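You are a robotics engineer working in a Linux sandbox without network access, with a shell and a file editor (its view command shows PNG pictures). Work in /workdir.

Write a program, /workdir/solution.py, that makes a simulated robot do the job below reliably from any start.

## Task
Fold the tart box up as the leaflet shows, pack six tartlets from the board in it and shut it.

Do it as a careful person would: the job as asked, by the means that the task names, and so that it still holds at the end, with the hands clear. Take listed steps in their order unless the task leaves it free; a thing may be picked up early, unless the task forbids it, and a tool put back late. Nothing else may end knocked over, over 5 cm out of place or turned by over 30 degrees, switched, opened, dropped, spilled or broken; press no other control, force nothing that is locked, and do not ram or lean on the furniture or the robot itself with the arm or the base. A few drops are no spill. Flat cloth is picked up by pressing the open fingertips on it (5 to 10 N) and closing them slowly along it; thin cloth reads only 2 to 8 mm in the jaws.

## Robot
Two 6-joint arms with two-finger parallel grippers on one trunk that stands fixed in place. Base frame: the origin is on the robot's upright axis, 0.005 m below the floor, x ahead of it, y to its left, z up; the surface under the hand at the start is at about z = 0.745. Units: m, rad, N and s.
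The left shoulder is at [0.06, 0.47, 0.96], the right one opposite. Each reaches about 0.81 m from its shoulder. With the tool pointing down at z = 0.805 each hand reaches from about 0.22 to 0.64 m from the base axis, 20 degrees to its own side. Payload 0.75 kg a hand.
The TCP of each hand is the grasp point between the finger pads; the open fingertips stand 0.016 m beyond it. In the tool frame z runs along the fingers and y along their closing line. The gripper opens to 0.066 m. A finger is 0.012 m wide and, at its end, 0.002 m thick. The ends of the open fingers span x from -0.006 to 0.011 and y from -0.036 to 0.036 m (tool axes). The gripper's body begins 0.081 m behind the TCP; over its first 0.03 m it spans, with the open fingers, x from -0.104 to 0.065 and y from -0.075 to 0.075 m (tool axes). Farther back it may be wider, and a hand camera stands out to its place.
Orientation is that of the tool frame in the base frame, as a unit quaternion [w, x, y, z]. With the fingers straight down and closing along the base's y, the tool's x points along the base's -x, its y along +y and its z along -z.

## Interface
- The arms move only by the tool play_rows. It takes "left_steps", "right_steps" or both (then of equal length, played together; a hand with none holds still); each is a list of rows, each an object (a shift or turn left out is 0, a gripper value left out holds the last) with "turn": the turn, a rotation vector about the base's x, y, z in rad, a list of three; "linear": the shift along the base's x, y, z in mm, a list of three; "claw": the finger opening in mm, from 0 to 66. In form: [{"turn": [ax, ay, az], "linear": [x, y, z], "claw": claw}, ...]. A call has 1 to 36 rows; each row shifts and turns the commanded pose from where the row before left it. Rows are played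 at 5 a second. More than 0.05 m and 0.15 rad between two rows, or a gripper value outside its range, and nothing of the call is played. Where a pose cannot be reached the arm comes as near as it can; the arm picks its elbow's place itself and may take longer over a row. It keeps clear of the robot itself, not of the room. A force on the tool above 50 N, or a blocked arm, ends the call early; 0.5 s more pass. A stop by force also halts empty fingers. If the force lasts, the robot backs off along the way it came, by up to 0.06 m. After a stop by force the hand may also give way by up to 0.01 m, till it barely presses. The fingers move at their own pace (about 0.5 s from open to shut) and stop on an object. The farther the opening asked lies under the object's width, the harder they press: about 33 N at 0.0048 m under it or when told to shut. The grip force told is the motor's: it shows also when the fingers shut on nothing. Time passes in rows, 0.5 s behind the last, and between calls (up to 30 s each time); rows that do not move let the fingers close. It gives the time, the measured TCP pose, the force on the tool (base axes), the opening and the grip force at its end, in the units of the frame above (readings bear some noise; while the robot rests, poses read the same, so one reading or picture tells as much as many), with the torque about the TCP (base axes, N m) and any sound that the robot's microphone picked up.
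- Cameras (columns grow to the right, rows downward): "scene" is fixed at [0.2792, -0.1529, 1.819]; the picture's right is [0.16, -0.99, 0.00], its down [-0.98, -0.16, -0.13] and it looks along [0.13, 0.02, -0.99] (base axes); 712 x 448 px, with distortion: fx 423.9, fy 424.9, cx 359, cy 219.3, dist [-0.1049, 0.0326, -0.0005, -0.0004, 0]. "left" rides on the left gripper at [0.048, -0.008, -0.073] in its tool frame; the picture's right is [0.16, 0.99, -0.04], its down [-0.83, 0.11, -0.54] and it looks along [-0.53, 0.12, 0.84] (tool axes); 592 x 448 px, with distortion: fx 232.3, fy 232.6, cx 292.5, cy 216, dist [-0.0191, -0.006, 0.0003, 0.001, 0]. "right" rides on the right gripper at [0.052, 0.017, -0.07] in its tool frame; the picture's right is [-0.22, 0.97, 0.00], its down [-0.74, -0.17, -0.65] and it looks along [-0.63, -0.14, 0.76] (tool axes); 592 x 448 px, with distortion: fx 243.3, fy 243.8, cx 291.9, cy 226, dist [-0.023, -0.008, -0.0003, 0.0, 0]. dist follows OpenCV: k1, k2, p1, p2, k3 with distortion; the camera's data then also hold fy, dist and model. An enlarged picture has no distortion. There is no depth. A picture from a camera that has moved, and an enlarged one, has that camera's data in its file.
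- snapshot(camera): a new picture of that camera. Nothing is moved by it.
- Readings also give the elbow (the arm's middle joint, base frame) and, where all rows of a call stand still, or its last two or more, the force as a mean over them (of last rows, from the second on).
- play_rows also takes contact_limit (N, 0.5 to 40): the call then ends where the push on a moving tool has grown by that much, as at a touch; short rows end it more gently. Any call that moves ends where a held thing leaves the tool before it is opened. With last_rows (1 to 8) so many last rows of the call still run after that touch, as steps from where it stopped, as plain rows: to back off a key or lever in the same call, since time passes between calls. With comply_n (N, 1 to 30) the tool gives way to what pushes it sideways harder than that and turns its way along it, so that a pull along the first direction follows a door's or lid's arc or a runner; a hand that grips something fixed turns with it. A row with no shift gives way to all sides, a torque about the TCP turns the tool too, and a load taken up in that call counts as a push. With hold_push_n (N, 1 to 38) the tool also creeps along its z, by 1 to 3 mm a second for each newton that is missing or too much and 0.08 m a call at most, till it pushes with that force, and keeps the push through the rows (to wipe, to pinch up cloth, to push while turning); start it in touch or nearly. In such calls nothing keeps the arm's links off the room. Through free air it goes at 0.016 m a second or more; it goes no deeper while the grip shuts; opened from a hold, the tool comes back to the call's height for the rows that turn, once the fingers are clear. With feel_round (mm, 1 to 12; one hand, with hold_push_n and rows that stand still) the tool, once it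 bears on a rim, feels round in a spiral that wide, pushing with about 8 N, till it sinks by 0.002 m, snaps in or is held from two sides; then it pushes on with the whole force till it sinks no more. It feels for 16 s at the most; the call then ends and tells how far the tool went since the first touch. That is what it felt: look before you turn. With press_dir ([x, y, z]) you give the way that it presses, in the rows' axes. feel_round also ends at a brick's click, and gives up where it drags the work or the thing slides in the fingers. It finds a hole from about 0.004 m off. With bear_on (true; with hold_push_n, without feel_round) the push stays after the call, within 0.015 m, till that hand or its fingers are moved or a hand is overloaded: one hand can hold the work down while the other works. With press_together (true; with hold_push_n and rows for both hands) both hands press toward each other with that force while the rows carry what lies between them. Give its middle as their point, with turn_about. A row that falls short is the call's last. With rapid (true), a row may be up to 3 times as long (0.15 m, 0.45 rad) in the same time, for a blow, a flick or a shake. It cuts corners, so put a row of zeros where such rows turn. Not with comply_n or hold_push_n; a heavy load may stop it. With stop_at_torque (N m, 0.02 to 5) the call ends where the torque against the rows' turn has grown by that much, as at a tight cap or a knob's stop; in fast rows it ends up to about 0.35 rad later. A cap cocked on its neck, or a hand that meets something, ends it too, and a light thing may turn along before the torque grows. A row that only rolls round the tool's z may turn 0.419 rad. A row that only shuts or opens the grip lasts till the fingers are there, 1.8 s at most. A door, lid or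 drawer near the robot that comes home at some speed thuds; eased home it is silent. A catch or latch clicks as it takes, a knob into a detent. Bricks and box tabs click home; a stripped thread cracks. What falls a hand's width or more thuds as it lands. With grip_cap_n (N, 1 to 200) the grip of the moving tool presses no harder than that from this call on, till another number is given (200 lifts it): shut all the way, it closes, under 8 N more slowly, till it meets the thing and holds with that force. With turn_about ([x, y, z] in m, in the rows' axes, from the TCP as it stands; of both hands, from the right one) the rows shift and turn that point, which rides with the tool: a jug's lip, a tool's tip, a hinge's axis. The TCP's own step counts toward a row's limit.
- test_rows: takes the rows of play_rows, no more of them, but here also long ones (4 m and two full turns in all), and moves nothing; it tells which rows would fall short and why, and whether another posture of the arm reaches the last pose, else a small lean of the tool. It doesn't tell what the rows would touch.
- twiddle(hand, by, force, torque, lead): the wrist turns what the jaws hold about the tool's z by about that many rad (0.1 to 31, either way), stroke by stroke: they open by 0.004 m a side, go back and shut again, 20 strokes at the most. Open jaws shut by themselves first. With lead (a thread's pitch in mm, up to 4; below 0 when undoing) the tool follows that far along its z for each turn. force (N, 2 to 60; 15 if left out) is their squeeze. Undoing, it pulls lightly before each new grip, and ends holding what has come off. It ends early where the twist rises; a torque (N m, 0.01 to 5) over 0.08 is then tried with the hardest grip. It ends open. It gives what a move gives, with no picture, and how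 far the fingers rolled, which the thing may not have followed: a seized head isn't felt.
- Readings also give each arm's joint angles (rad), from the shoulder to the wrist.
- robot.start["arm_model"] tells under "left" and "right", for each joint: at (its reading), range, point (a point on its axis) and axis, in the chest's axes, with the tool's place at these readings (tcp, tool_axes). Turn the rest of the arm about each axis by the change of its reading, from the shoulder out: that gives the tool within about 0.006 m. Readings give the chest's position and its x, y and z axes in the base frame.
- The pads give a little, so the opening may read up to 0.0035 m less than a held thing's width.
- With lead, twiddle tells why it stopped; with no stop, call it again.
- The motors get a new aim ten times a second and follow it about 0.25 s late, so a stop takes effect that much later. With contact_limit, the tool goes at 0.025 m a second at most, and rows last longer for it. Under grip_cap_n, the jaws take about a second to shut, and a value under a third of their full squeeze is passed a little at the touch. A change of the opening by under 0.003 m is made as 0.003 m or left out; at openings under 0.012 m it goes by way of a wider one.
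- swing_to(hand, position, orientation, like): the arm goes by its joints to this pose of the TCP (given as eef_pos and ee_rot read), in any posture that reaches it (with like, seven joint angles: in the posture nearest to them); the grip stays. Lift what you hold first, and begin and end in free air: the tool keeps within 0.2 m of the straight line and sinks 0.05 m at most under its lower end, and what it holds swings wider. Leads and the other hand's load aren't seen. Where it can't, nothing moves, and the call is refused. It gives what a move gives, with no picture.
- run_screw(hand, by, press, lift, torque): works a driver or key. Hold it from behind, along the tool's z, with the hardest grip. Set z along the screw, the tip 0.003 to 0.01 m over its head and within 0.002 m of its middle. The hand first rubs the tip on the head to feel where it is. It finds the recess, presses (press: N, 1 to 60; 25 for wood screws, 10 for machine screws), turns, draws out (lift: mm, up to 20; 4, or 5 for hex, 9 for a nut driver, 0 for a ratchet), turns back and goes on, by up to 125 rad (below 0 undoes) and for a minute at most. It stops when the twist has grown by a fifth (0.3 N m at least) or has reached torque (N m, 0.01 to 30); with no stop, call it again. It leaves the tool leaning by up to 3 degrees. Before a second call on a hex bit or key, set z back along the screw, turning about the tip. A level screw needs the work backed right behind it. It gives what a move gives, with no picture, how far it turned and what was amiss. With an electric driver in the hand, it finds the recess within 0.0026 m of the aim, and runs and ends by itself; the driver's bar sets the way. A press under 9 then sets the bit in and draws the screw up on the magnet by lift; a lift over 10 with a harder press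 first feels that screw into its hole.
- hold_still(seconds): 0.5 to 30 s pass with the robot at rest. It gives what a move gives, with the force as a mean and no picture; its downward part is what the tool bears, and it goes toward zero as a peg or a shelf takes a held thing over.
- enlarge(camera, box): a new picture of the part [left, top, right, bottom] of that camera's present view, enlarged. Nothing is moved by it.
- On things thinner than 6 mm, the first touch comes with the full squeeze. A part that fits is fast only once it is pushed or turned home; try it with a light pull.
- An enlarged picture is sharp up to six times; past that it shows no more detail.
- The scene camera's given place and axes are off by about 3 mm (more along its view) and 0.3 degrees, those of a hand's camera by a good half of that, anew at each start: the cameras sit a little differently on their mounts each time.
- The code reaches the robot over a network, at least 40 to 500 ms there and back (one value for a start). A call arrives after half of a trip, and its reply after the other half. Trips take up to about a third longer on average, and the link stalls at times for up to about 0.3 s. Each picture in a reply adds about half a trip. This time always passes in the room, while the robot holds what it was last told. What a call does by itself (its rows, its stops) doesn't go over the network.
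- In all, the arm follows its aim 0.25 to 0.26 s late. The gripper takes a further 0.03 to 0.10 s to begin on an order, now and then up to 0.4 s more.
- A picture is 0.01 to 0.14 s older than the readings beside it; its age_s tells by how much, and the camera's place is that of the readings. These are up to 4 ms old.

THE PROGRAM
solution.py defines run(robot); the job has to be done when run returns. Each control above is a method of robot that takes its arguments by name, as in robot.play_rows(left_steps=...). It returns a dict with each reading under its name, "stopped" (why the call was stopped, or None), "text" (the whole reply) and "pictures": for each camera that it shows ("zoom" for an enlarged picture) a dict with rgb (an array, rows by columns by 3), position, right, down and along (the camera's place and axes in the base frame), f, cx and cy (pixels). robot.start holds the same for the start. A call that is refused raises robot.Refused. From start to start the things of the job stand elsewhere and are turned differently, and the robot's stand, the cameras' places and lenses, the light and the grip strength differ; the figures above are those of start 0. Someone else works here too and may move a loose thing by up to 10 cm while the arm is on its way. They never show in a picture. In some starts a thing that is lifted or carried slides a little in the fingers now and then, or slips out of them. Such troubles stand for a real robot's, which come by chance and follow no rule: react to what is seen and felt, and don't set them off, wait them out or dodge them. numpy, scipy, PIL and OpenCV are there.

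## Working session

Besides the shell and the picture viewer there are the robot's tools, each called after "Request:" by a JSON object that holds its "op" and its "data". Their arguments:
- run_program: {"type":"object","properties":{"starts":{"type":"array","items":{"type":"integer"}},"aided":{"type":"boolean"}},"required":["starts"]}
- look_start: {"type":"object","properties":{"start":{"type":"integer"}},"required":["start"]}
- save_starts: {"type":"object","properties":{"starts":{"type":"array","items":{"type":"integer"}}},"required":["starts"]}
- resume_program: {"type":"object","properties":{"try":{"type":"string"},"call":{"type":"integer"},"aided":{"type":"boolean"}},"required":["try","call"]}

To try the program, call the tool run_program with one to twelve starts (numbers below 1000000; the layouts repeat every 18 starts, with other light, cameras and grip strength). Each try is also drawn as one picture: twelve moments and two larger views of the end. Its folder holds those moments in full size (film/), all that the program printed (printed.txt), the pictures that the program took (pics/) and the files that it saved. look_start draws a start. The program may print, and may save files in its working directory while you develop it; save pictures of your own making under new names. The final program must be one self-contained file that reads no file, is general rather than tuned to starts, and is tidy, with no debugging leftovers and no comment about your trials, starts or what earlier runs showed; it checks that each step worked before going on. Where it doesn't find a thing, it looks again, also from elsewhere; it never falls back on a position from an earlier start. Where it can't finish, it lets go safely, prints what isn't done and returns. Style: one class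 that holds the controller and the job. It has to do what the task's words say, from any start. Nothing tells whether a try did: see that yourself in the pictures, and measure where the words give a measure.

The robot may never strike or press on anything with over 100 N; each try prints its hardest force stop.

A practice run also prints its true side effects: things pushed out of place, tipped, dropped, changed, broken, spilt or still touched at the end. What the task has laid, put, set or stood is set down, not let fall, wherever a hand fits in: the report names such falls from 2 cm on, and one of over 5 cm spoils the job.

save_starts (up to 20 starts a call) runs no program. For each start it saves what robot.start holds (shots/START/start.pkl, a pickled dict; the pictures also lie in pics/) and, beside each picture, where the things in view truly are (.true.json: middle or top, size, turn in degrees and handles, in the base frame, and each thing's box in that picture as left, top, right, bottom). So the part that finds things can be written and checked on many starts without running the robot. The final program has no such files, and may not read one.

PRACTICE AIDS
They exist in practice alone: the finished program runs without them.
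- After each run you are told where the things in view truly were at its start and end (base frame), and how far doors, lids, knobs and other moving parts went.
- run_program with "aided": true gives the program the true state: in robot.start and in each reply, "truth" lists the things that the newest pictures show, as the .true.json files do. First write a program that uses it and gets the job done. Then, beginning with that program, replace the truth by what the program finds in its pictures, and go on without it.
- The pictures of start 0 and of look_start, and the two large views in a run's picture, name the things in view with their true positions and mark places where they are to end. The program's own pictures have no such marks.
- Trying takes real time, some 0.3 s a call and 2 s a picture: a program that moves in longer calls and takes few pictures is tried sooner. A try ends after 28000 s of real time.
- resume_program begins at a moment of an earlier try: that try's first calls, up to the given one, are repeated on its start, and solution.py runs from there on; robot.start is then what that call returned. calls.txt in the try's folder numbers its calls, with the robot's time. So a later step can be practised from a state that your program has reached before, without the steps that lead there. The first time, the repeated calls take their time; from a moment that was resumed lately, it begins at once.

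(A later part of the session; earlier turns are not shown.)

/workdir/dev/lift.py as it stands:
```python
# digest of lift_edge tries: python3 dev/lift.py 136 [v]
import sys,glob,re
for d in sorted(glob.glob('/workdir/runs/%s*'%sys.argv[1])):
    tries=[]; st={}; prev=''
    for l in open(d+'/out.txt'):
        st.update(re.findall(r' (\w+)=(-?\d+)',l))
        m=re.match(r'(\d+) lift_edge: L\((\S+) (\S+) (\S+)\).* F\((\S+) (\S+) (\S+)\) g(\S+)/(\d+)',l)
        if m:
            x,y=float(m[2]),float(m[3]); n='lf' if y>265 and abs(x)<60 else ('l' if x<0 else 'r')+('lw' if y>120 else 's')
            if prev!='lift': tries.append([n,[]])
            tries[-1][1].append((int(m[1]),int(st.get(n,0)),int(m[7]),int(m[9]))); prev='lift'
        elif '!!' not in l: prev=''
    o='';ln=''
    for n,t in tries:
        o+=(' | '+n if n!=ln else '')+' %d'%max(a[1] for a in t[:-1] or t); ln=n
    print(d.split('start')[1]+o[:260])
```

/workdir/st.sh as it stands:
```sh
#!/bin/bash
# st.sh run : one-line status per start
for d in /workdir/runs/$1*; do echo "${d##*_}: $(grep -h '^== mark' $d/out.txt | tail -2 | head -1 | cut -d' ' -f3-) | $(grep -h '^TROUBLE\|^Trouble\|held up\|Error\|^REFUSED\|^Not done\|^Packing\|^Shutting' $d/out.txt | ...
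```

Request:
{"op": "run_program", "data": {"starts": [207,202,226,227,228,229,230,231,232,233,234,235], "aided": true}}

```text
start 207: the program ran to its end; ended at 1913 s after 888 calls; force stops 4, the hardest at 65 N; side effects: none; picture: runs/139_start207/film.png
truly, at the start (base frame, m): tart box middle [0.326, 0.29, 0.748], turned 47.0 degrees; tartlet middle [0.468, -0.172, 0.77], turned -65.0 degrees; tart box inside top [0.325, 0.291, 0.75], turned 47.0 degrees; tartlet middle [0.392, -0.136, 0.77], turned -102.0 degrees; tartlet middle [0.35, 0.015, 0.77], turned 51.0 degrees; tartlet middle [0.444, 0.023, 0.77], turned 145.0 degrees; tartlet middle [0.36, -0.053, 0.77], turned -118.0 degrees; tartlet middle [0.455, -0.051, 0.77], turned -67.0 degrees; board middle [0.42, -0.068, 0.753], turned -177.0 degrees; tart box front wall middle [0.407, 0.214, 0.748], turned to -0.0 degrees (shut 90.0, open 0.0); tart box wall top middle [0.427, 0.196, 0.748], turned to -0.0 degrees (shut 90.0, open 0.0); tart box right front ear middle [0.49, 0.301, 0.748], turned to -0.0 degrees (shut 90.0, open 0.0); tart box right side middle [0.408, 0.378, 0.748], turned to 0.0 degrees (shut 90.0, open 0.0); tart box inner wall middle [0.446, 0.178, 0.748], turned to 0.0 degrees (shut 90.0, open 0.0); box leaflet middle [0.65, 0.335, 0.88], turned -64.0 degrees; tart box left front ear middle [0.327, 0.125, 0.748], turned to -0.0 degrees (shut 90.0, open 0.0)
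truly, at the end (base frame, m): tart box middle [0.39, 0.162, 0.748], turned -1.0 degrees; tartlet middle [0.393, 0.195, 0.761], turned 77.0 degrees; tart box inside top [0.39, 0.164, 0.75], turned -1.0 degrees; tartlet middle [0.388, 0.131, 0.761], turned -105.0 degrees; tartlet middle [0.447, 0.194, 0.761], turned -142.0 degrees; tartlet middle [0.445, 0.129, 0.761], turned -38.0 degrees; tartlet middle [0.333, 0.193, 0.761], turned 151.0 degrees; tartlet middle [0.332, 0.132, 0.761], turned -63.0 degrees
truly, parts that move: tart box front wall turns from 90 (shut) to 0 (open) degrees: -0 at the start, -0.6 to 90.8 on the way, 89.4 at the end; tart box wall top turns from 90 (shut) to 0 (open) degrees: -0 at the start, -0.1 to 97.6 on the way, 94 at the end; tart box right front ear turns from 90 (shut) to 0 (open) degrees: -0 at the start, -2.8 to 153.8 on the way, 89.6 at the end; tart box right side turns from 90 (shut) to 0 (open) degrees: 0 at the start, 0 to 120.6 on the way, 89.6 at the end; tart box inner wall turns from 90 (shut) to 0 (open) degrees: 0 at the start, 0 to 110.1 on the way, 85.1 at the end; tart box left front ear turns from 90 (shut) to 0 (open) degrees: -0 at the start, -6 to 143.8 on the way, 89.6 at the end; tart box right lid wing turns from 90 (shut) to 0 (open) degrees: 0 at the start, 0 to 172 on the way, 92.4 at the end; tart box right back ear turns from 90 (shut) to 0 (open) degrees: 0 at the start, -3.1 to 90 on the way, 89.8 at the end

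start 202: the program ran to its end; ended at 1494 s after 642 calls; force stops 1, the hardest at 55 N; side effects: none; picture: runs/139_start202/film.png
truly, at the start (base frame, m): tart box middle [0.302, 0.248, 0.744], turned 10.0 degrees; tartlet middle [0.395, -0.201, 0.765], turned 38.0 degrees; tart box inside top [0.302, 0.25, 0.745], turned 10.0 degrees; tartlet middle [0.413, -0.115, 0.765], turned 165.0 degrees; tartlet middle [0.329, -0.15, 0.765], turned 87.0 degrees; tartlet middle [0.358, 0.02, 0.765], turned -49.0 degrees; tartlet middle [0.442, -0.004, 0.765], turned 171.0 degrees; tartlet middle [0.354, -0.091, 0.765], turned 77.0 degrees; board middle [0.384, -0.094, 0.748], turned -12.0 degrees; tart box front wall middle [0.322, 0.14, 0.744], turned to -0.0 degrees (shut 90.0, open 0.0); tart box wall top middle [0.327, 0.113, 0.744], turned to -0.0 degrees (shut 90.0, open 0.0); tart box inner wall middle [0.331, 0.087, 0.744], turned to 0.0 degrees (shut 90.0, open 0.0); tart box left front ear middle [0.204, 0.116, 0.744], turned to -0.0 degrees (shut 90.0, open 0.0); tart box right front ear middle [0.44, 0.159, 0.744], turned to -0.0 degrees (shut 90.0, open 0.0); tart box left side middle [0.184, 0.226, 0.744], turned to 0.0 degrees (shut 90.0, open 0.0); tart box right side middle [0.42, 0.27, 0.744], turned to 0.0 degrees (shut 90.0, open 0.0)
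truly, at the end (base frame, m): tart box middle [0.401, 0.189, 0.744], turned 4.0 degrees; tartlet middle [0.399, 0.231, 0.756], turned -49.0 degrees; tart box inside top [0.401, 0.19, 0.745], turned 4.0 degrees; tartlet middle [0.404, 0.166, 0.755], turned -170.0 degrees; tartlet middle [0.454, 0.236, 0.756], turned 155.0 degrees; tartlet middle [0.461, 0.167, 0.756], turned 147.0 degrees; tartlet middle [0.345, 0.22, 0.756], turned 60.0 degrees; tartlet middle [0.348, 0.153, 0.756], turned 38.0 degrees; board middle [0.384, -0.094, 0.748], turned -12.0 degrees
truly, parts that move: tart box front wall turns from 90 (shut) to 0 (open) degrees: -0 at the start, -2.3 to 90.6 on the way, 89.5 at the end; tart box wall top turns from 90 (shut) to 0 (open) degrees: -0 at the start, -0.1 to 98 on the way, 80.7 at the end; tart box inner wall turns from 90 (shut) to 0 (open) degrees: 0 at the start, 0 to 108.6 on the way, 98.3 at the end; tart box left front ear turns from 90 (shut) to 0 (open) degrees: -0 at the start, -1.1 to 150.2 on the way, 89.6 at the end; tart box right front ear turns from 90 (shut) to 0 (open) degrees: -0 at the start, -1.1 to 151.6 on the way, 89.6 at the end; tart box left side turns from 90 (shut) to 0 (open) degrees: 0 at the start, 0 to 111.2 on the way, 88.8 at the end; tart box right side turns from 90 (shut) to 0 (open) degrees: 0 at the start, 0 to 112.4 on the way, 89.3 at the end; tart box lid flap turns from 90 (shut) to 0 (open) degrees: 0 at the start, 0 to 123.2 on the way, 87.4 at the end

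start 226: the program ran to its end; ended at 1338 s after 564 calls; force stops 1, the hardest at 50 N; side effects: none; picture: runs/139_start226/film.png
truly, at the start (base frame, m): tart box middle [0.417, 0.221, 0.74], turned 24.0 degrees; tartlet middle [0.42, -0.108, 0.761], turned -101.0 degrees; tart box inside top [0.416, 0.222, 0.741], turned 24.0 degrees; tartlet middle [0.366, -0.199, 0.761], turned 80.0 degrees; tartlet middle [0.468, -0.272, 0.761], turned 156.0 degrees; tartlet middle [0.458, -0.169, 0.761], turned -38.0 degrees; tartlet middle [0.405, -0.282, 0.761], turned 84.0 degrees; tartlet middle [0.331, -0.119, 0.761], turned 34.0 degrees; tart box left front ear middle [0.353, 0.069, 0.74], turned to -0.0 degrees (shut 90.0, open 0.0); board middle [0.409, -0.19, 0.744], turned -155.0 degrees; tart box left side middle [0.307, 0.172, 0.74], turned to 0.0 degrees (shut 90.0, open 0.0); tart box wall top middle [0.473, 0.095, 0.74], turned to -0.0 degrees (shut 90.0, open 0.0); tart box front wall middle [0.462, 0.12, 0.74], turned to -0.0 degrees (shut 90.0, open 0.0); tart box inner wall middle [0.483, 0.071, 0.74], turned to 0.0 degrees (shut 90.0, open 0.0); tart box left back ear middle [0.263, 0.273, 0.74], turned to 0.0 degrees (shut 90.0, open 0.0); tart box right front ear middle [0.572, 0.167, 0.74], turned to -0.0 degrees (shut 90.0, open 0.0)
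truly, at the end (base frame, m): tart box middle [0.367, 0.037, 0.74], turned 2.0 degrees; tartlet middle [0.366, 0.072, 0.752], turned 80.0 degrees; tartlet middle [0.376, 0.01, 0.752], turned 80.0 degrees; tartlet middle [0.425, 0.074, 0.752], turned -40.0 degrees
truly, parts that move: tart box left front ear turns from 90 (shut) to 0 (open) degrees: -0 at the start, -1.1 to 150.7 on the way, 89.6 at the end; tart box left side turns from 90 (shut) to 0 (open) degrees: 0 at the start, 0 to 121 on the way, 89.7 at the end; tart box wall top turns from 90 (shut) to 0 (open) degrees: -0 at the start, -0.1 to 97.9 on the way, 94.6 at the end; tart box front wall turns from 90 (shut) to 0 (open) degrees: -0 at the start, -1.3 to 90.3 on the way, 89.4 at the end; tart box inner wall turns from 90 (shut) to 0 (open) degrees: 0 at the start, 0 to 109.4 on the way, 84.5 at the end; tart box left back ear turns from 90 (shut) to 0 (open) degrees: 0 at the start, -1.1 to 90.5 on the way, 90.1 at the end; tart box right front ear turns from 90 (shut) to 0 (open) degrees: -0 at the start, -1.1 to 150.8 on the way, 89.6 at the end; tart box lid flap turns from 90 (shut) to 0 (open) degrees: 0 at the start, 0 to 129.7 on the way, 88.4 at the end

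start 227: the program ran to its end; ended at 1474 s after 589 calls; force stops 0; side effects: none; picture: runs/139_start227/film.png
truly, at the start (base frame, m): tart box middle [0.281, 0.369, 0.748], turned 6.0 degrees; tartlet middle [0.422, 0.06, 0.77], turned 175.0 degrees; tart box inside top [0.281, 0.371, 0.75], turned 6.0 degrees; tartlet middle [0.357, 0.06, 0.77], turned -124.0 degrees; tartlet middle [0.434, -0.024, 0.77], turned -164.0 degrees; tartlet middle [0.526, -0.032, 0.77], turned 154.0 degrees; tartlet middle [0.492, 0.055, 0.77], turned -32.0 degrees; tartlet middle [0.365, -0.023, 0.77], turned -73.0 degrees; board middle [0.432, 0.008, 0.753], turned -88.0 degrees; box leaflet middle [0.6, 0.385, 0.88], turned -87.0 degrees; tart box right front ear middle [0.411, 0.27, 0.748], turned to -0.0 degrees (shut 90.0, open 0.0); tart box right side middle [0.4, 0.381, 0.748], turned to 0.0 degrees (shut 90.0, open 0.0); tart box front wall middle [0.292, 0.26, 0.748], turned to -0.0 degrees (shut 90.0, open 0.0); tart box wall top middle [0.295, 0.233, 0.748], turned to -0.0 degrees (shut 90.0, open 0.0); tart box inner wall middle [0.297, 0.207, 0.748], turned to 0.0 degrees (shut 90.0, open 0.0); tart box right back ear middle [0.389, 0.491, 0.748], turned to 0.0 degrees (shut 90.0, open 0.0)
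truly, at the end (base frame, m): tart box middle [0.399, 0.182, 0.748], turned 4.0 degrees; tartlet middle [0.398, 0.219, 0.761], turned -142.0 degrees; tartlet middle [0.453, 0.222, 0.761], turned -75.0 degrees; tartlet middle [0.458, 0.156, 0.761], turned -29.0 degrees; tartlet middle [0.341, 0.213, 0.761], turned -118.0 degrees; tartlet middle [0.344, 0.148, 0.761], turned -175.0 degrees
truly, parts that move: tart box right front ear turns from 90 (shut) to 0 (open) degrees: -0 at the start, -1.1 to 141.9 on the way, 89.6 at the end; tart box right side turns from 90 (shut) to 0 (open) degrees: 0 at the start, 0 to 116.3 on the way, 89.9 at the end; tart box front wall turns from 90 (shut) to 0 (open) degrees: -0 at the start, -1.2 to 90.5 on the way, 89.4 at the end; tart box wall top turns from 90 (shut) to 0 (open) degrees: -0 at the start, -0 to 97.2 on the way, 84.2 at the end; tart box inner wall turns from 90 (shut) to 0 (open) degrees: 0 at the start, 0 to 108.9 on the way, 94.9 at the end; tart box right back ear turns from 90 (shut) to 0 (open) degrees: 0 at the start, -1.1 to 90 on the way, 90 at the end; tart box lid flap turns from 90 (shut) to 0 (open) degrees: 0 at the start, 0 to 115.5 on the way, 89.7 at the end; tart box lid turns from 90 (shut) to 0 (open) degrees: 0 at the start, -1.4 to 90.4 on the way, 90.4 at the end

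start 228: the program ran to its end; ended at 1233 s after 571 calls; force stops 2, the hardest at 50 N; side effects: none; picture: runs/139_start228/film.png
truly, at the start (base frame, m): tart box middle [0.401, 0.203, 0.748], turned 17.0 degrees; tartlet middle [0.444, -0.282, 0.769], turned -179.0 degrees; tart box inside top [0.4, 0.205, 0.75], turned 17.0 degrees; tartlet middle [0.501, -0.198, 0.769], turned -59.0 degrees; tartlet middle [0.411, -0.204, 0.769], turned -67.0 degrees; tartlet middle [0.58, -0.148, 0.769], turned 57.0 degrees; tartlet middle [0.498, -0.091, 0.769], turned -15.0 degrees; tartlet middle [0.424, -0.143, 0.769], turned 8.0 degrees; tart box left front ear middle [0.319, 0.06, 0.748], turned to -0.0 degrees (shut 90.0, open 0.0); tart box front wall middle [0.433, 0.098, 0.748], turned to -0.0 degrees (shut 90.0, open 0.0); tart box wall top middle [0.441, 0.072, 0.748], turned to -0.0 degrees (shut 90.0, open 0.0); tart box inner wall middle [0.449, 0.047, 0.748], turned to 0.0 degrees (shut 90.0, open 0.0); tart box left side middle [0.286, 0.168, 0.748], turned to 0.0 degrees (shut 90.0, open 0.0); board middle [0.479, -0.18, 0.753], turned -45.0 degrees; tart box right front ear middle [0.549, 0.131, 0.748], turned to -0.0 degrees (shut 90.0, open 0.0); tart box left back ear middle [0.254, 0.272, 0.748], turned to 0.0 degrees (shut 90.0, open 0.0)
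truly, at the end (base frame, m): tart box middle [0.367, 0.016, 0.748], turned 6.0 degrees; tart box inside top [0.367, 0.017, 0.75], turned 6.0 degrees
truly, parts that move: tart box left front ear turns from 90 (shut) to 0 (open) degrees: -0 at the start, -1.1 to 151.5 on the way, 89.6 at the end; tart box front wall turns from 90 (shut) to 0 (open) degrees: -0 at the start, -0.4 to 91.2 on the way, 89.4 at the end; tart box wall top turns from 90 (shut) to 0 (open) degrees: -0 at the start, -0.1 to 97.5 on the way, 88.2 at the end; tart box inner wall turns from 90 (shut) to 0 (open) degrees: 0 at the start, 0 to 108.4 on the way, 90.9 at the end; tart box left side turns from 90 (shut) to 0 (open) degrees: 0 at the start, 0 to 115.6 on the way, 89.1 at the end; tart box right front ear turns from 90 (shut) to 0 (open) degrees: -0 at the start, -1.1 to 152.3 on the way, 89.6 at the end; tart box left back ear turns from 90 (shut) to 0 (open) degrees: 0 at the start, -1.1 to 90.9 on the way, 90.5 at the end; tart box lid flap turns from 90 (shut) to 0 (open) degrees: 0 at the start, 0 to 119.2 on the way, 86.9 at the end

start 229: the program ran to its end; ended at 1459 s after 643 calls; force stops 1, the hardest at 54 N; side effects: none; picture: runs/139_start229/film.png
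truly, at the start (base frame, m): tart box middle [0.41, 0.185, 0.734], turned 2.0 degrees; tartlet middle [0.46, -0.077, 0.755], turned -155.0 degrees; tart box inside top [0.41, 0.186, 0.736], turned 2.0 degrees; tartlet middle [0.536, -0.173, 0.755], turned 121.0 degrees; tartlet middle [0.547, -0.06, 0.755], turned 45.0 degrees; tartlet middle [0.446, -0.147, 0.755], turned -62.0 degrees; tartlet middle [0.377, -0.162, 0.755], turned -76.0 degrees; tartlet middle [0.396, -0.04, 0.755], turned -115.0 degrees; board middle [0.462, -0.109, 0.739], turned -98.0 degrees; tart box left side middle [0.29, 0.18, 0.734], turned to 0.0 degrees (shut 90.0, open 0.0); tart box left front ear middle [0.294, 0.068, 0.734], turned to -0.0 degrees (shut 90.0, open 0.0); tart box front wall middle [0.414, 0.075, 0.734], turned to -0.0 degrees (shut 90.0, open 0.0); tart box left back ear middle [0.286, 0.29, 0.734], turned to 0.0 degrees (shut 90.0, open 0.0); tart box wall top middle [0.415, 0.048, 0.734], turned to -0.0 degrees (shut 90.0, open 0.0); tart box back wall middle [0.406, 0.295, 0.734], turned to -0.0 degrees (shut 90.0, open 0.0); tart box inner wall middle [0.416, 0.021, 0.734], turned to 0.0 degrees (shut 90.0, open 0.0)
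truly, at the end (base frame, m): tart box middle [0.374, 0.077, 0.734], turned 5.0 degrees; tartlet middle [0.373, 0.111, 0.746], turned -41.0 degrees; tart box inside top [0.374, 0.079, 0.736], turned 5.0 degrees; tartlet middle [0.377, 0.049, 0.746], turned -46.0 degrees; tartlet middle [0.313, 0.105, 0.746], turned 48.0 degrees
truly, parts that move: tart box left side turns from 90 (shut) to 0 (open) degrees: 0 at the start, 0 to 109.5 on the way, 89.4 at the end; tart box left front ear turns from 90 (shut) to 0 (open) degrees: -0 at the start, -1.2 to 139.9 on the way, 89.6 at the end; tart box front wall turns from 90 (shut) to 0 (open) degrees: -0 at the start, -0 to 90.6 on the way, 89.4 at the end; tart box left back ear turns from 90 (shut) to 0 (open) degrees: 0 at the start, -1.2 to 90.5 on the way, 90.1 at the end; tart box wall top turns from 90 (shut) to 0 (open) degrees: -0 at the start, -0.1 to 97.5 on the way, 90.2 at the end; tart box back wall turns from 90 (shut) to 0 (open) degrees: -0 at the start, -1.9 to 90.5 on the way, 86.8 at the end; tart box inner wall turns from 90 (shut) to 0 (open) degrees: 0 at the start, 0 to 109.4 on the way, 89 at the end; tart box lid flap turns from 90 (shut) to 0 (open) degrees: 0 at the start, 0 to 124.9 on the way, 85.9 at the end

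start 230: the program ran to its end; ended at 1158 s after 543 calls; force stops 0; side effects: none; picture: runs/139_start230/film.png
truly, at the start (base frame, m): tart box middle [0.361, 0.138, 0.742], turned -7.0 degrees; tartlet middle [0.385, -0.16, 0.763], turned 100.0 degrees; tart box inside top [0.361, 0.14, 0.744], turned -7.0 degrees; tartlet middle [0.303, -0.124, 0.763], turned -60.0 degrees; tartlet middle [0.342, -0.322, 0.763], turned -108.0 degrees; tartlet middle [0.36, -0.236, 0.763], turned 51.0 degrees; tartlet middle [0.271, -0.272, 0.763], turned 116.0 degrees; tartlet middle [0.297, -0.195, 0.763], turned 99.0 degrees; tart box front wall middle [0.347, 0.028, 0.742], turned to -0.0 degrees (shut 90.0, open 0.0); tart box wall top middle [0.344, 0.002, 0.742], turned to -0.0 degrees (shut 90.0, open 0.0); tart box inner wall middle [0.34, -0.024, 0.742], turned to 0.0 degrees (shut 90.0, open 0.0); tart box right front ear middle [0.466, 0.011, 0.742], turned to -0.0 degrees (shut 90.0, open 0.0); tart box left front ear middle [0.228, 0.042, 0.742], turned to -0.0 degrees (shut 90.0, open 0.0); tart box right side middle [0.48, 0.122, 0.742], turned to 0.0 degrees (shut 90.0, open 0.0); tart box left side middle [0.242, 0.153, 0.742], turned to 0.0 degrees (shut 90.0, open 0.0); tart box back wall middle [0.375, 0.247, 0.742], turned to -0.0 degrees (shut 90.0, open 0.0)
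truly, at the end (base frame, m): tart box middle [0.373, 0.008, 0.742], turned 1.0 degrees; tartlet middle [0.373, 0.042, 0.754], turned 101.0 degrees; tartlet middle [0.374, -0.024, 0.754], turned 53.0 degrees; tartlet middle [0.429, 0.042, 0.754], turned 31.0 degrees; board middle [0.323, -0.219, 0.747], turned 170.0 degrees
truly, parts that move: tart box front wall turns from 90 (shut) to 0 (open) degrees: -0 at the start, -1.3 to 90.5 on the way, 89.4 at the end; tart box wall top turns from 90 (shut) to 0 (open) degrees: -0 at the start, -0.1 to 97.7 on the way, 88.6 at the end; tart box inner wall turns from 90 (shut) to 0 (open) degrees: 0 at the start, 0 to 108.9 on the way, 90.5 at the end; tart box right front ear turns from 90 (shut) to 0 (open) degrees: -0 at the start, -1.1 to 151.2 on the way, 89.6 at the end; tart box left front ear turns from 90 (shut) to 0 (open) degrees: -0 at the start, -1 to 151.5 on the way, 89.6 at the end; tart box right side turns from 90 (shut) to 0 (open) degrees: 0 at the start, 0 to 118.3 on the way, 89.1 at the end; tart box left side turns from 90 (shut) to 0 (open) degrees: 0 at the start, 0 to 113.5 on the way, 89.1 at the end; tart box back wall turns from 90 (shut) to 0 (open) degrees: -0 at the start, -1.8 to 90.5 on the way, 90.5 at the end

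start 231: the program ran to its end; ended at 1334 s after 628 calls; force stops 0; side effects: none; picture: runs/139_start231/film.png
truly, at the start (base frame, m): tart box middle [0.407, 0.137, 0.733], turned -8.0 degrees; tartlet middle [0.531, -0.232, 0.755], turned -52.0 degrees; tart box inside top [0.408, 0.139, 0.735], turned -8.0 degrees; tartlet middle [0.598, -0.152, 0.755], turned 95.0 degrees; tartlet middle [0.498, -0.154, 0.755], turned -68.0 degrees; tartlet middle [0.621, -0.256, 0.755], turned 143.0 degrees; tartlet middle [0.533, -0.092, 0.755], turned 136.0 degrees; tartlet middle [0.664, -0.208, 0.755], turned -11.0 degrees; tart box left side middle [0.288, 0.154, 0.733], turned to 0.0 degrees (shut 90.0, open 0.0); tart box left front ear middle [0.273, 0.042, 0.733], turned to -0.0 degrees (shut 90.0, open 0.0); tart box front wall middle [0.392, 0.028, 0.733], turned to -0.0 degrees (shut 90.0, open 0.0); tart box wall top middle [0.389, 0.001, 0.733], turned to -0.0 degrees (shut 90.0, open 0.0); tart box left back ear middle [0.303, 0.262, 0.733], turned to 0.0 degrees (shut 90.0, open 0.0); tart box back wall middle [0.422, 0.247, 0.733], turned to -0.0 degrees (shut 90.0, open 0.0); tart box inner wall middle [0.385, -0.025, 0.733], turned to 0.0 degrees (shut 90.0, open 0.0); tart box right side middle [0.526, 0.121, 0.733], turned to 0.0 degrees (shut 90.0, open 0.0)
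truly, at the end (base frame, m): tart box middle [0.372, -0.034, 0.733], turned 2.0 degrees; tart box inside top [0.372, -0.032, 0.735], turned 2.0 degrees
truly, parts that move: tart box left side turns from 90 (shut) to 0 (open) degrees: 0 at the start, 0 to 116 on the way, 89.5 at the end; tart box left front ear turns from 90 (shut) to 0 (open) degrees: -0 at the start, -6.3 to 152.2 on the way, 89.6 at the end; tart box front wall turns from 90 (shut) to 0 (open) degrees: -0 at the start, -1 to 90.4 on the way, 89.4 at the end; tart box wall top turns from 90 (shut) to 0 (open) degrees: -0 at the start, -0.1 to 97.5 on the way, 92.7 at the end; tart box left back ear turns from 90 (shut) to 0 (open) degrees: 0 at the start, -6.4 to 90.1 on the way, 90 at the end; tart box back wall turns from 90 (shut) to 0 (open) degrees: -0 at the start, -1.8 to 90.5 on the way, 90.5 at the end; tart box inner wall turns from 90 (shut) to 0 (open) degrees: 0 at the start, 0 to 109.7 on the way, 86.5 at the end; tart box right side turns from 90 (shut) to 0 (open) degrees: 0 at the start, 0 to 112.1 on the way, 89.5 at the end

start 232: the program ran to its end; ended at 1227 s after 568 calls; force stops 2, the hardest at 53 N; side effects: none; picture: runs/139_start232/film.png
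truly, at the start (base frame, m): tart box middle [0.372, 0.431, 0.75], turned -5.0 degrees; tartlet middle [0.435, -0.114, 0.771], turned -11.0 degrees; tart box inside top [0.372, 0.433, 0.752], turned -5.0 degrees; tartlet middle [0.513, -0.052, 0.771], turned 74.0 degrees; tartlet middle [0.328, -0.144, 0.771], turned -139.0 degrees; tartlet middle [0.299, -0.076, 0.771], turned 89.0 degrees; tartlet middle [0.463, 0.014, 0.771], turned -50.0 degrees; tartlet middle [0.399, -0.009, 0.771], turned -6.0 degrees; tart box inner wall middle [0.358, 0.268, 0.75], turned to 0.0 degrees (shut 90.0, open 0.0); tart box wall top middle [0.36, 0.294, 0.75], turned to -0.0 degrees (shut 90.0, open 0.0); tart box front wall middle [0.362, 0.321, 0.75], turned to -0.0 degrees (shut 90.0, open 0.0); board middle [0.41, -0.069, 0.755], turned -65.0 degrees; tart box left front ear middle [0.243, 0.329, 0.75], turned to -0.0 degrees (shut 90.0, open 0.0); tart box right front ear middle [0.482, 0.309, 0.75], turned to -0.0 degrees (shut 90.0, open 0.0); tart box left side middle [0.252, 0.441, 0.75], turned to 0.0 degrees (shut 90.0, open 0.0); tart box right side middle [0.491, 0.421, 0.75], turned to 0.0 degrees (shut 90.0, open 0.0)
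truly, at the end (base frame, m): tart box middle [0.354, 0.123, 0.75], turned 10.0 degrees; tartlet middle [0.346, 0.157, 0.762], turned -65.0 degrees; tartlet middle [0.358, 0.094, 0.762], turned 105.0 degrees; tartlet middle [0.397, 0.169, 0.762], turned 11.0 degrees; tartlet middle [0.411, 0.103, 0.762], turned -63.0 degrees; tartlet middle [0.298, 0.146, 0.762], turned -114.0 degrees; tart box left back ear middle [0.27, 0.193, 0.774], turned to 89.4 degrees (shut 90.0, open 0.0); tart box left lid wing middle [0.263, 0.11, 0.781], turned to 93.3 degrees (shut 90.0, open 0.0); tart box left side middle [0.258, 0.106, 0.774], turned to 89.2 degrees (shut 90.0, open 0.0); tart box back wall middle [0.338, 0.209, 0.774], turned to 87.2 degrees (shut 90.0, open 0.0); tart box lid middle [0.352, 0.13, 0.799], turned to 91.1 degrees (shut 90.0, open 0.0); tart box left front ear middle [0.302, 0.029, 0.774], turned to 89.6 degrees (shut 90.0, open 0.0); tart box wall top middle [0.368, 0.041, 0.797], turned to 88.5 degrees (shut 90.0, open 0.0); tart box right back ear middle [0.408, 0.217, 0.774], turned to 89.4 degrees (shut 90.0, open 0.0); tart box lid flap middle [0.367, 0.049, 0.783], turned to 88.1 degrees (shut 90.0, open 0.0); tart box inner wall middle [0.368, 0.044, 0.774], turned to 90.6 degrees (shut 90.0, open 0.0)
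truly, parts that move: tart box inner wall turns from 90 (shut) to 0 (open) degrees: 0 at the start, 0 to 109.2 on the way, 90.6 at the end; tart box wall top turns from 90 (shut) to 0 (open) degrees: -0 at the start, -0.2 to 97.4 on the way, 88.5 at the end; tart box front wall turns from 90 (shut) to 0 (open) degrees: -0 at the start, -1.2 to 90.5 on the way, 89.4 at the end; tart box left front ear turns from 90 (shut) to 0 (open) degrees: -0 at the start, -1.1 to 153.5 on the way, 89.6 at the end; tart box right front ear turns from 90 (shut) to 0 (open) degrees: -0 at the start, -1.1 to 151.5 on the way, 89.6 at the end; tart box left side turns from 90 (shut) to 0 (open) degrees: 0 at the start, 0 to 119.4 on the way, 89.2 at the end; tart box right side turns from 90 (shut) to 0 (open) degrees: 0 at the start, 0 to 114.7 on the way, 89.5 at the end; tart box left back ear turns from 90 (shut) to 0 (open) degrees: 0 at the start, -1.2 to 91 on the way, 89.4 at the end

start 233: the program ran to its end; ended at 1221 s after 571 calls; force stops 0; side effects: none; picture: runs/139_start233/film.png
truly, at the start (base frame, m): tart box middle [0.432, 0.257, 0.732], turned 14.0 degrees; tartlet middle [0.551, 0.006, 0.753], turned -65.0 degrees; tart box inside top [0.431, 0.258, 0.734], turned 14.0 degrees; tartlet middle [0.366, -0.059, 0.753], turned -174.0 degrees; tartlet middle [0.399, -0.138, 0.753], turned -171.0 degrees; tartlet middle [0.558, -0.094, 0.753], turned 148.0 degrees; tartlet middle [0.477, -0.106, 0.753], turned -106.0 degrees; tartlet middle [0.448, -0.043, 0.753], turned 5.0 degrees; tart box left side middle [0.315, 0.227, 0.732], turned to 0.0 degrees (shut 90.0, open 0.0); tart box left front ear middle [0.343, 0.118,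 0.732], turned to -0.0 degrees (shut 90.0, open 0.0); tart box left back ear middle [0.289, 0.333, 0.732], turned to 0.0 degrees (shut 90.0, open 0.0); tart box front wall middle [0.459, 0.15, 0.732], turned to -0.0 degrees (shut 90.0, open 0.0); tart box back wall middle [0.405, 0.363, 0.732], turned to -0.0 degrees (shut 90.0, open 0.0); tart box wall top middle [0.466, 0.124, 0.732], turned to -0.0 degrees (shut 90.0, open 0.0); board middle [0.474, -0.059, 0.737], turned -71.0 degrees; tart box inner wall middle [0.472, 0.098, 0.732], turned to 0.0 degrees (shut 90.0, open 0.0)
truly, at the end (base frame, m): tart box middle [0.364, 0.115, 0.732], turned 8.0 degrees; tartlet middle [0.362, 0.148, 0.744], turned -114.0 degrees; tart box inside top [0.364, 0.117, 0.734], turned 8.0 degrees; tartlet middle [0.415, 0.159, 0.744], turned -35.0 degrees; tartlet middle [0.423, 0.096, 0.744], turned -126.0 degrees; tartlet middle [0.304, 0.14, 0.744], turned -163.0 degrees
truly, parts that move: tart box left side turns from 90 (shut) to 0 (open) degrees: 0 at the start, 0 to 109.6 on the way, 89 at the end; tart box left front ear turns from 90 (shut) to 0 (open) degrees: -0 at the start, -1.1 to 153 on the way, 89.6 at the end; tart box left back ear turns from 90 (shut) to 0 (open) degrees: 0 at the start, -1.1 to 90.2 on the way, 90.2 at the end; tart box front wall turns from 90 (shut) to 0 (open) degrees: -0 at the start, -0 to 90.9 on the way, 89.4 at the end; tart box back wall turns from 90 (shut) to 0 (open) degrees: -0 at the start, -1.8 to 90.5 on the way, 90.5 at the end; tart box wall top turns from 90 (shut) to 0 (open) degrees: -0 at the start, -0.1 to 97.5 on the way, 86.9 at the end; tart box inner wall turns from 90 (shut) to 0 (open) degrees: 0 at the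 start, 0 to 107.6 on the way, 92.2 at the end; tart box lid flap turns from 90 (shut) to 0 (open) degrees: 0 at the start, 0 to 124.3 on the way, 87.1 at the end

start 234: the program ran to its end; ended at 1204 s after 518 calls; force stops 0; side effects: none; picture: runs/139_start234/film.png
truly, at the start (base frame, m): tart box middle [0.489, 0.026, 0.746], turned 1.0 degrees; tartlet middle [0.425, -0.313, 0.768], turned 105.0 degrees; tart box inside top [0.489, 0.028, 0.748], turned 1.0 degrees; tartlet middle [0.349, -0.245, 0.768], turned 62.0 degrees; tartlet middle [0.51, -0.229, 0.768], turned 155.0 degrees; tartlet middle [0.356, -0.321, 0.768], turned 125.0 degrees; tartlet middle [0.518, -0.314, 0.768], turned 135.0 degrees; tartlet middle [0.426, -0.248, 0.768], turned 60.0 degrees; tart box left side middle [0.369, 0.024, 0.746], turned to 0.0 degrees (shut 90.0, open 0.0); tart box left back ear middle [0.366, 0.133, 0.746], turned to 0.0 degrees (shut 90.0, open 0.0); tart box left front ear middle [0.372, -0.089, 0.746], turned to -0.0 degrees (shut 90.0, open 0.0); tart box back wall middle [0.486, 0.137, 0.746], turned to -0.0 degrees (shut 90.0, open 0.0); board middle [0.438, -0.294, 0.751], turned 87.0 degrees; tart box front wall middle [0.491, -0.084, 0.746], turned to -0.0 degrees (shut 90.0, open 0.0); tart box left lid wing middle [0.374, 0.242, 0.746], turned to 0.0 degrees (shut 90.0, open 0.0); tart box wall top middle [0.492, -0.111, 0.746], turned to -0.0 degrees (shut 90.0, open 0.0)
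truly, at the end (base frame, m): tart box middle [0.392, -0.049, 0.746], turned -1.0 degrees; tart box inside top [0.392, -0.047, 0.748], turned -1.0 degrees; board middle [0.438, -0.294, 0.751], turned 87.0 degrees
truly, parts that move: tart box left side turns from 90 (shut) to 0 (open) degrees: 0 at the start, 0 to 112.7 on the way, 89.6 at the end; tart box left back ear turns from 90 (shut) to 0 (open) degrees: 0 at the start, -7.8 to 90.1 on the way, 90.1 at the end; tart box left front ear turns from 90 (shut) to 0 (open) degrees: -0 at the start, -7.6 to 153.1 on the way, 89.6 at the end; tart box back wall turns from 90 (shut) to 0 (open) degrees: -0 at the start, -1.8 to 90.5 on the way, 90.5 at the end; tart box front wall turns from 90 (shut) to 0 (open) degrees: -0 at the start, -0.8 to 90.5 on the way, 89.4 at the end; tart box left lid wing turns from 90 (shut) to 0 (open) degrees: 0 at the start, 0 to 172 on the way, 94.8 at the end; tart box wall top turns from 90 (shut) to 0 (open) degrees: -0 at the start, -0.1 to 97.6 on the way, 93.2 at the end; tart box lid flap turns from 90 (shut) to 0 (open) degrees: 0 at the start, 0 to 132.3 on the way, 88.7 at the end

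start 235: the program ran to its end; ended at 2091 s after 987 calls; force stops 2, the hardest at 65 N; side effects: none; picture: runs/139_start235/film.png
truly, at the start (base frame, m): tart box middle [0.391, 0.235, 0.742], turned 10.0 degrees; tartlet middle [0.488, -0.198, 0.763], turned -54.0 degrees; tart box inside top [0.391, 0.237, 0.743], turned 10.0 degrees; tartlet middle [0.394, -0.262, 0.763], turned 91.0 degrees; tartlet middle [0.463, -0.292, 0.763], turned -55.0 degrees; tartlet middle [0.383, -0.202, 0.763], turned 24.0 degrees; tartlet middle [0.312, -0.253, 0.763], turned -78.0 degrees; tartlet middle [0.317, -0.185, 0.763], turned 72.0 degrees; tart box left front ear middle [0.292, 0.104, 0.742], turned to -0.0 degrees (shut 90.0, open 0.0); tart box inner wall middle [0.419, 0.074, 0.742], turned to 0.0 degrees (shut 90.0, open 0.0); tart box wall top middle [0.415, 0.1, 0.742], turned to -0.0 degrees (shut 90.0, open 0.0); tart box front wall middle [0.41, 0.126, 0.742], turned to -0.0 degrees (shut 90.0, open 0.0); tart box left side middle [0.273, 0.215, 0.742], turned to 0.0 degrees (shut 90.0, open 0.0); board middle [0.388, -0.228, 0.746], turned 83.0 degrees; tart box right front ear middle [0.529, 0.145, 0.742], turned to -0.0 degrees (shut 90.0, open 0.0); tart box right side middle [0.51, 0.256, 0.742], turned to 0.0 degrees (shut 90.0, open 0.0)
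truly, at the end (base frame, m): tart box middle [0.392, -0.05, 0.742], turned -1.0 degrees; board middle [0.388, -0.232, 0.746], turned 84.0 degrees
truly, parts that move: tart box left front ear turns from 90 (shut) to 0 (open) degrees: -0 at the start, -1.1 to 152.8 on the way, 89.6 at the end; tart box inner wall turns from 90 (shut) to 0 (open) degrees: 0 at the start, 0 to 108.7 on the way, 96.2 at the end; tart box wall top turns from 90 (shut) to 0 (open) degrees: -0 at the start, -0 to 97.4 on the way, 82.8 at the end; tart box front wall turns from 90 (shut) to 0 (open) degrees: -0 at the start, -1 to 90.4 on the way, 89.4 at the end; tart box left side turns from 90 (shut) to 0 (open) degrees: 0 at the start, 0 to 117.9 on the way, 88.9 at the end; tart box right front ear turns from 90 (shut) to 0 (open) degrees: -0 at the start, -1.1 to 152.1 on the way, 89.6 at the end; tart box right side turns from 90 (shut) to 0 (open) degrees: 0 at the start, 0 to 117 on the way, 89.3 at the end; tart box lid flap turns from 90 (shut) to 0 (open) degrees: 0 at the start, 0 to 121.7 on the way, 87.4 at the end
```

```bash
cd /workdir && ./st.sh 139 110 | cut -c1-500; python3 dev/lift.py 139 | cut -c1-200
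```

```text
start202: shut 642 t=1494 |  1 Trouble folding the lid flap: stopped in row 1 (left hand): the force on the tool passed its limit at 55 N;
start207: shut 888 t=1912 |  1 Trouble folding the right side: stopped in row 3 (left hand): the force on the tool passed its limit at 54 N; 1 Trouble folding the left side: stopped in row 1 (left hand): the force on the tool passed its limit at 62 N; 1 Trouble folding the left side: stopped in row 1 (left hand): the force on the tool passed its limit at 61 N; 1 Trouble folding the left lid wing: stopped in row 1 (left hand): the force on the tool passed its limit at 65 ;
start226: shut 564 t=1337 |  1 Trouble folding the left lid wing: stopped in row 10 (left hand): the force on the tool passed its limit at 50;
start227: shut 589 t=1473 | 
start228: shut 571 t=1233 |  1 Trouble folding the left lid wing: stopped in row 10 (left hand): the force on the tool passed its limit at 50; 1 Trouble folding the back and the lid's flaps: the left lid wing won't stay folded; 1 Trouble folding the lid flap: stopped in row 10 (left hand): the force on the tool passed its limit at 50 N;
start229: shut 643 t=1458 |  1 Trouble folding the left lid wing: stopped in row 10 (left hand): the force on the tool passed its limit at 54;
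start230: shut 543 t=1158 | 
start231: shut 628 t=1333 | 
start232: shut 568 t=1227 |  1 Trouble folding the left lid wing: stopped in row 8 (left hand): the force on the tool passed its limit at 53 ; 1 Trouble folding the left lid wing: stopped in row 5 (left hand): the force on the tool passed its limit at 52 ; 1 Trouble folding the back and the lid's flaps: the left lid wing won't stay folded;
start233: shut 571 t=1221 | 
start234: shut 518 t=1203 | 
start235: shut 987 t=2090 |  1 Trouble folding the left lid wing: stopped in row 1 (left hand): the force on the tool passed its limit at 63 ; 1 Trouble folding the left lid wing: stopped in row 1 (left hand): the force on the tool passed its limit at 65 ; 1 Trouble folding the left lid wing: the left lid wing won't come up; 1 Trouble folding the back and the lid's flaps: the left lid wing won't stay folded; 1 Trouble folding the left lid wing: the left lid wing won't come up;
202 | rs 39 | ls 38 | rlw 43 | llw 44 | lf 3 48
207 | rs 16 13 36 | ls 14 9 15 9 36 | rlw 15 16 54 | llw 11 14 10 16 17 14 44 | lf 14 42
226 | rs 39 | ls 37 | rlw 47 | llw 17 | lf 48
227 | rs 39 | ls 17 41 | rlw 45 | llw 47 | lf 49
228 | rs 38 | ls 38 | rlw 48 | llw 16 63 | lf 18
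229 | rs 39 | ls 36 | rlw 43 | llw 13 18 | lf 95
230 | rs 37 | ls 39 | rlw 46 | llw 14 | lf 16 56
231 | ls 11 32 | rs 38 | rlw 45 | llw 47 | lf 48
232 | ls 36 | rs 40 | rlw 47 | llw 15 | lf 48
233 | rs 39 | ls 17 | rlw 47 | llw 46 | lf 45
234 | ls 39 | rs 38 | rlw 46 | llw 46 | lf 48
235 | ls 14 16 39 | rs 16 15 40 | rlw 15 15 52 | llw 14 10 10 12 13 14 13 14 10 12 13 13 12 15 13 15 15 15 47 | lf 17 44
```

```bash
cd /workdir && cat mkfinal.sh; cat st.sh; wc src/*; ls runs | tail -13
```

```text
#!/bin/bash
cd /workdir; cat src/[a-w]_*.py | grep -v '# DEV' > solution.py
printf '\n\ndef run(robot):\n    TartBoxJob(robot).run()\n' >> solution.py
python3 -m py_compile solution.py && python3 -m pyflakes solution.py 2>/dev/null; wc solution.py
#!/bin/bash
# st.sh run : one-line status per start
for d in /workdir/runs/$1*; do echo "${d##*_}: $(grep -h '^== mark' $d/out.txt | tail -2 | head -1 | cut -d' ' -f3-) | $(grep -h '^TROUBLE\|^Trouble\|held up\|Error\|^REFUSED\|^Not done\|^Packing\|^Shutting' $d/out.txt | sed 's/ (the readings are from after the stop)//; s/; the commanded pose is now the measured one//; s/.run., .exp., //' | cut -c1-${2:-130} | uniq -c | tr -s ' ' | tr '\n' ';')"; done
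  171  1037  7214 src/a_head.py
  121   887  6184 src/b_vis.py
  407  2835 22808 src/c_ctl.py
  253  1596 14456 src/d_see.py
   82   639  5374 src/e_plan.py
  167  1233 10132 src/f_flap.py
  172  1277 10336 src/g_front.py
   77   504  4037 src/h_back.py
  176  1187 10869 src/i_pack.py
  114   757  6525 src/j_shut.py
   38   134  1448 src/k_run.py
 1778 12086 99383 total
138_start227
139_start202
139_start207
139_start226
139_start227
139_start228
139_start229
139_start230
139_start231
139_start232
139_start233
139_start234
139_start235
```

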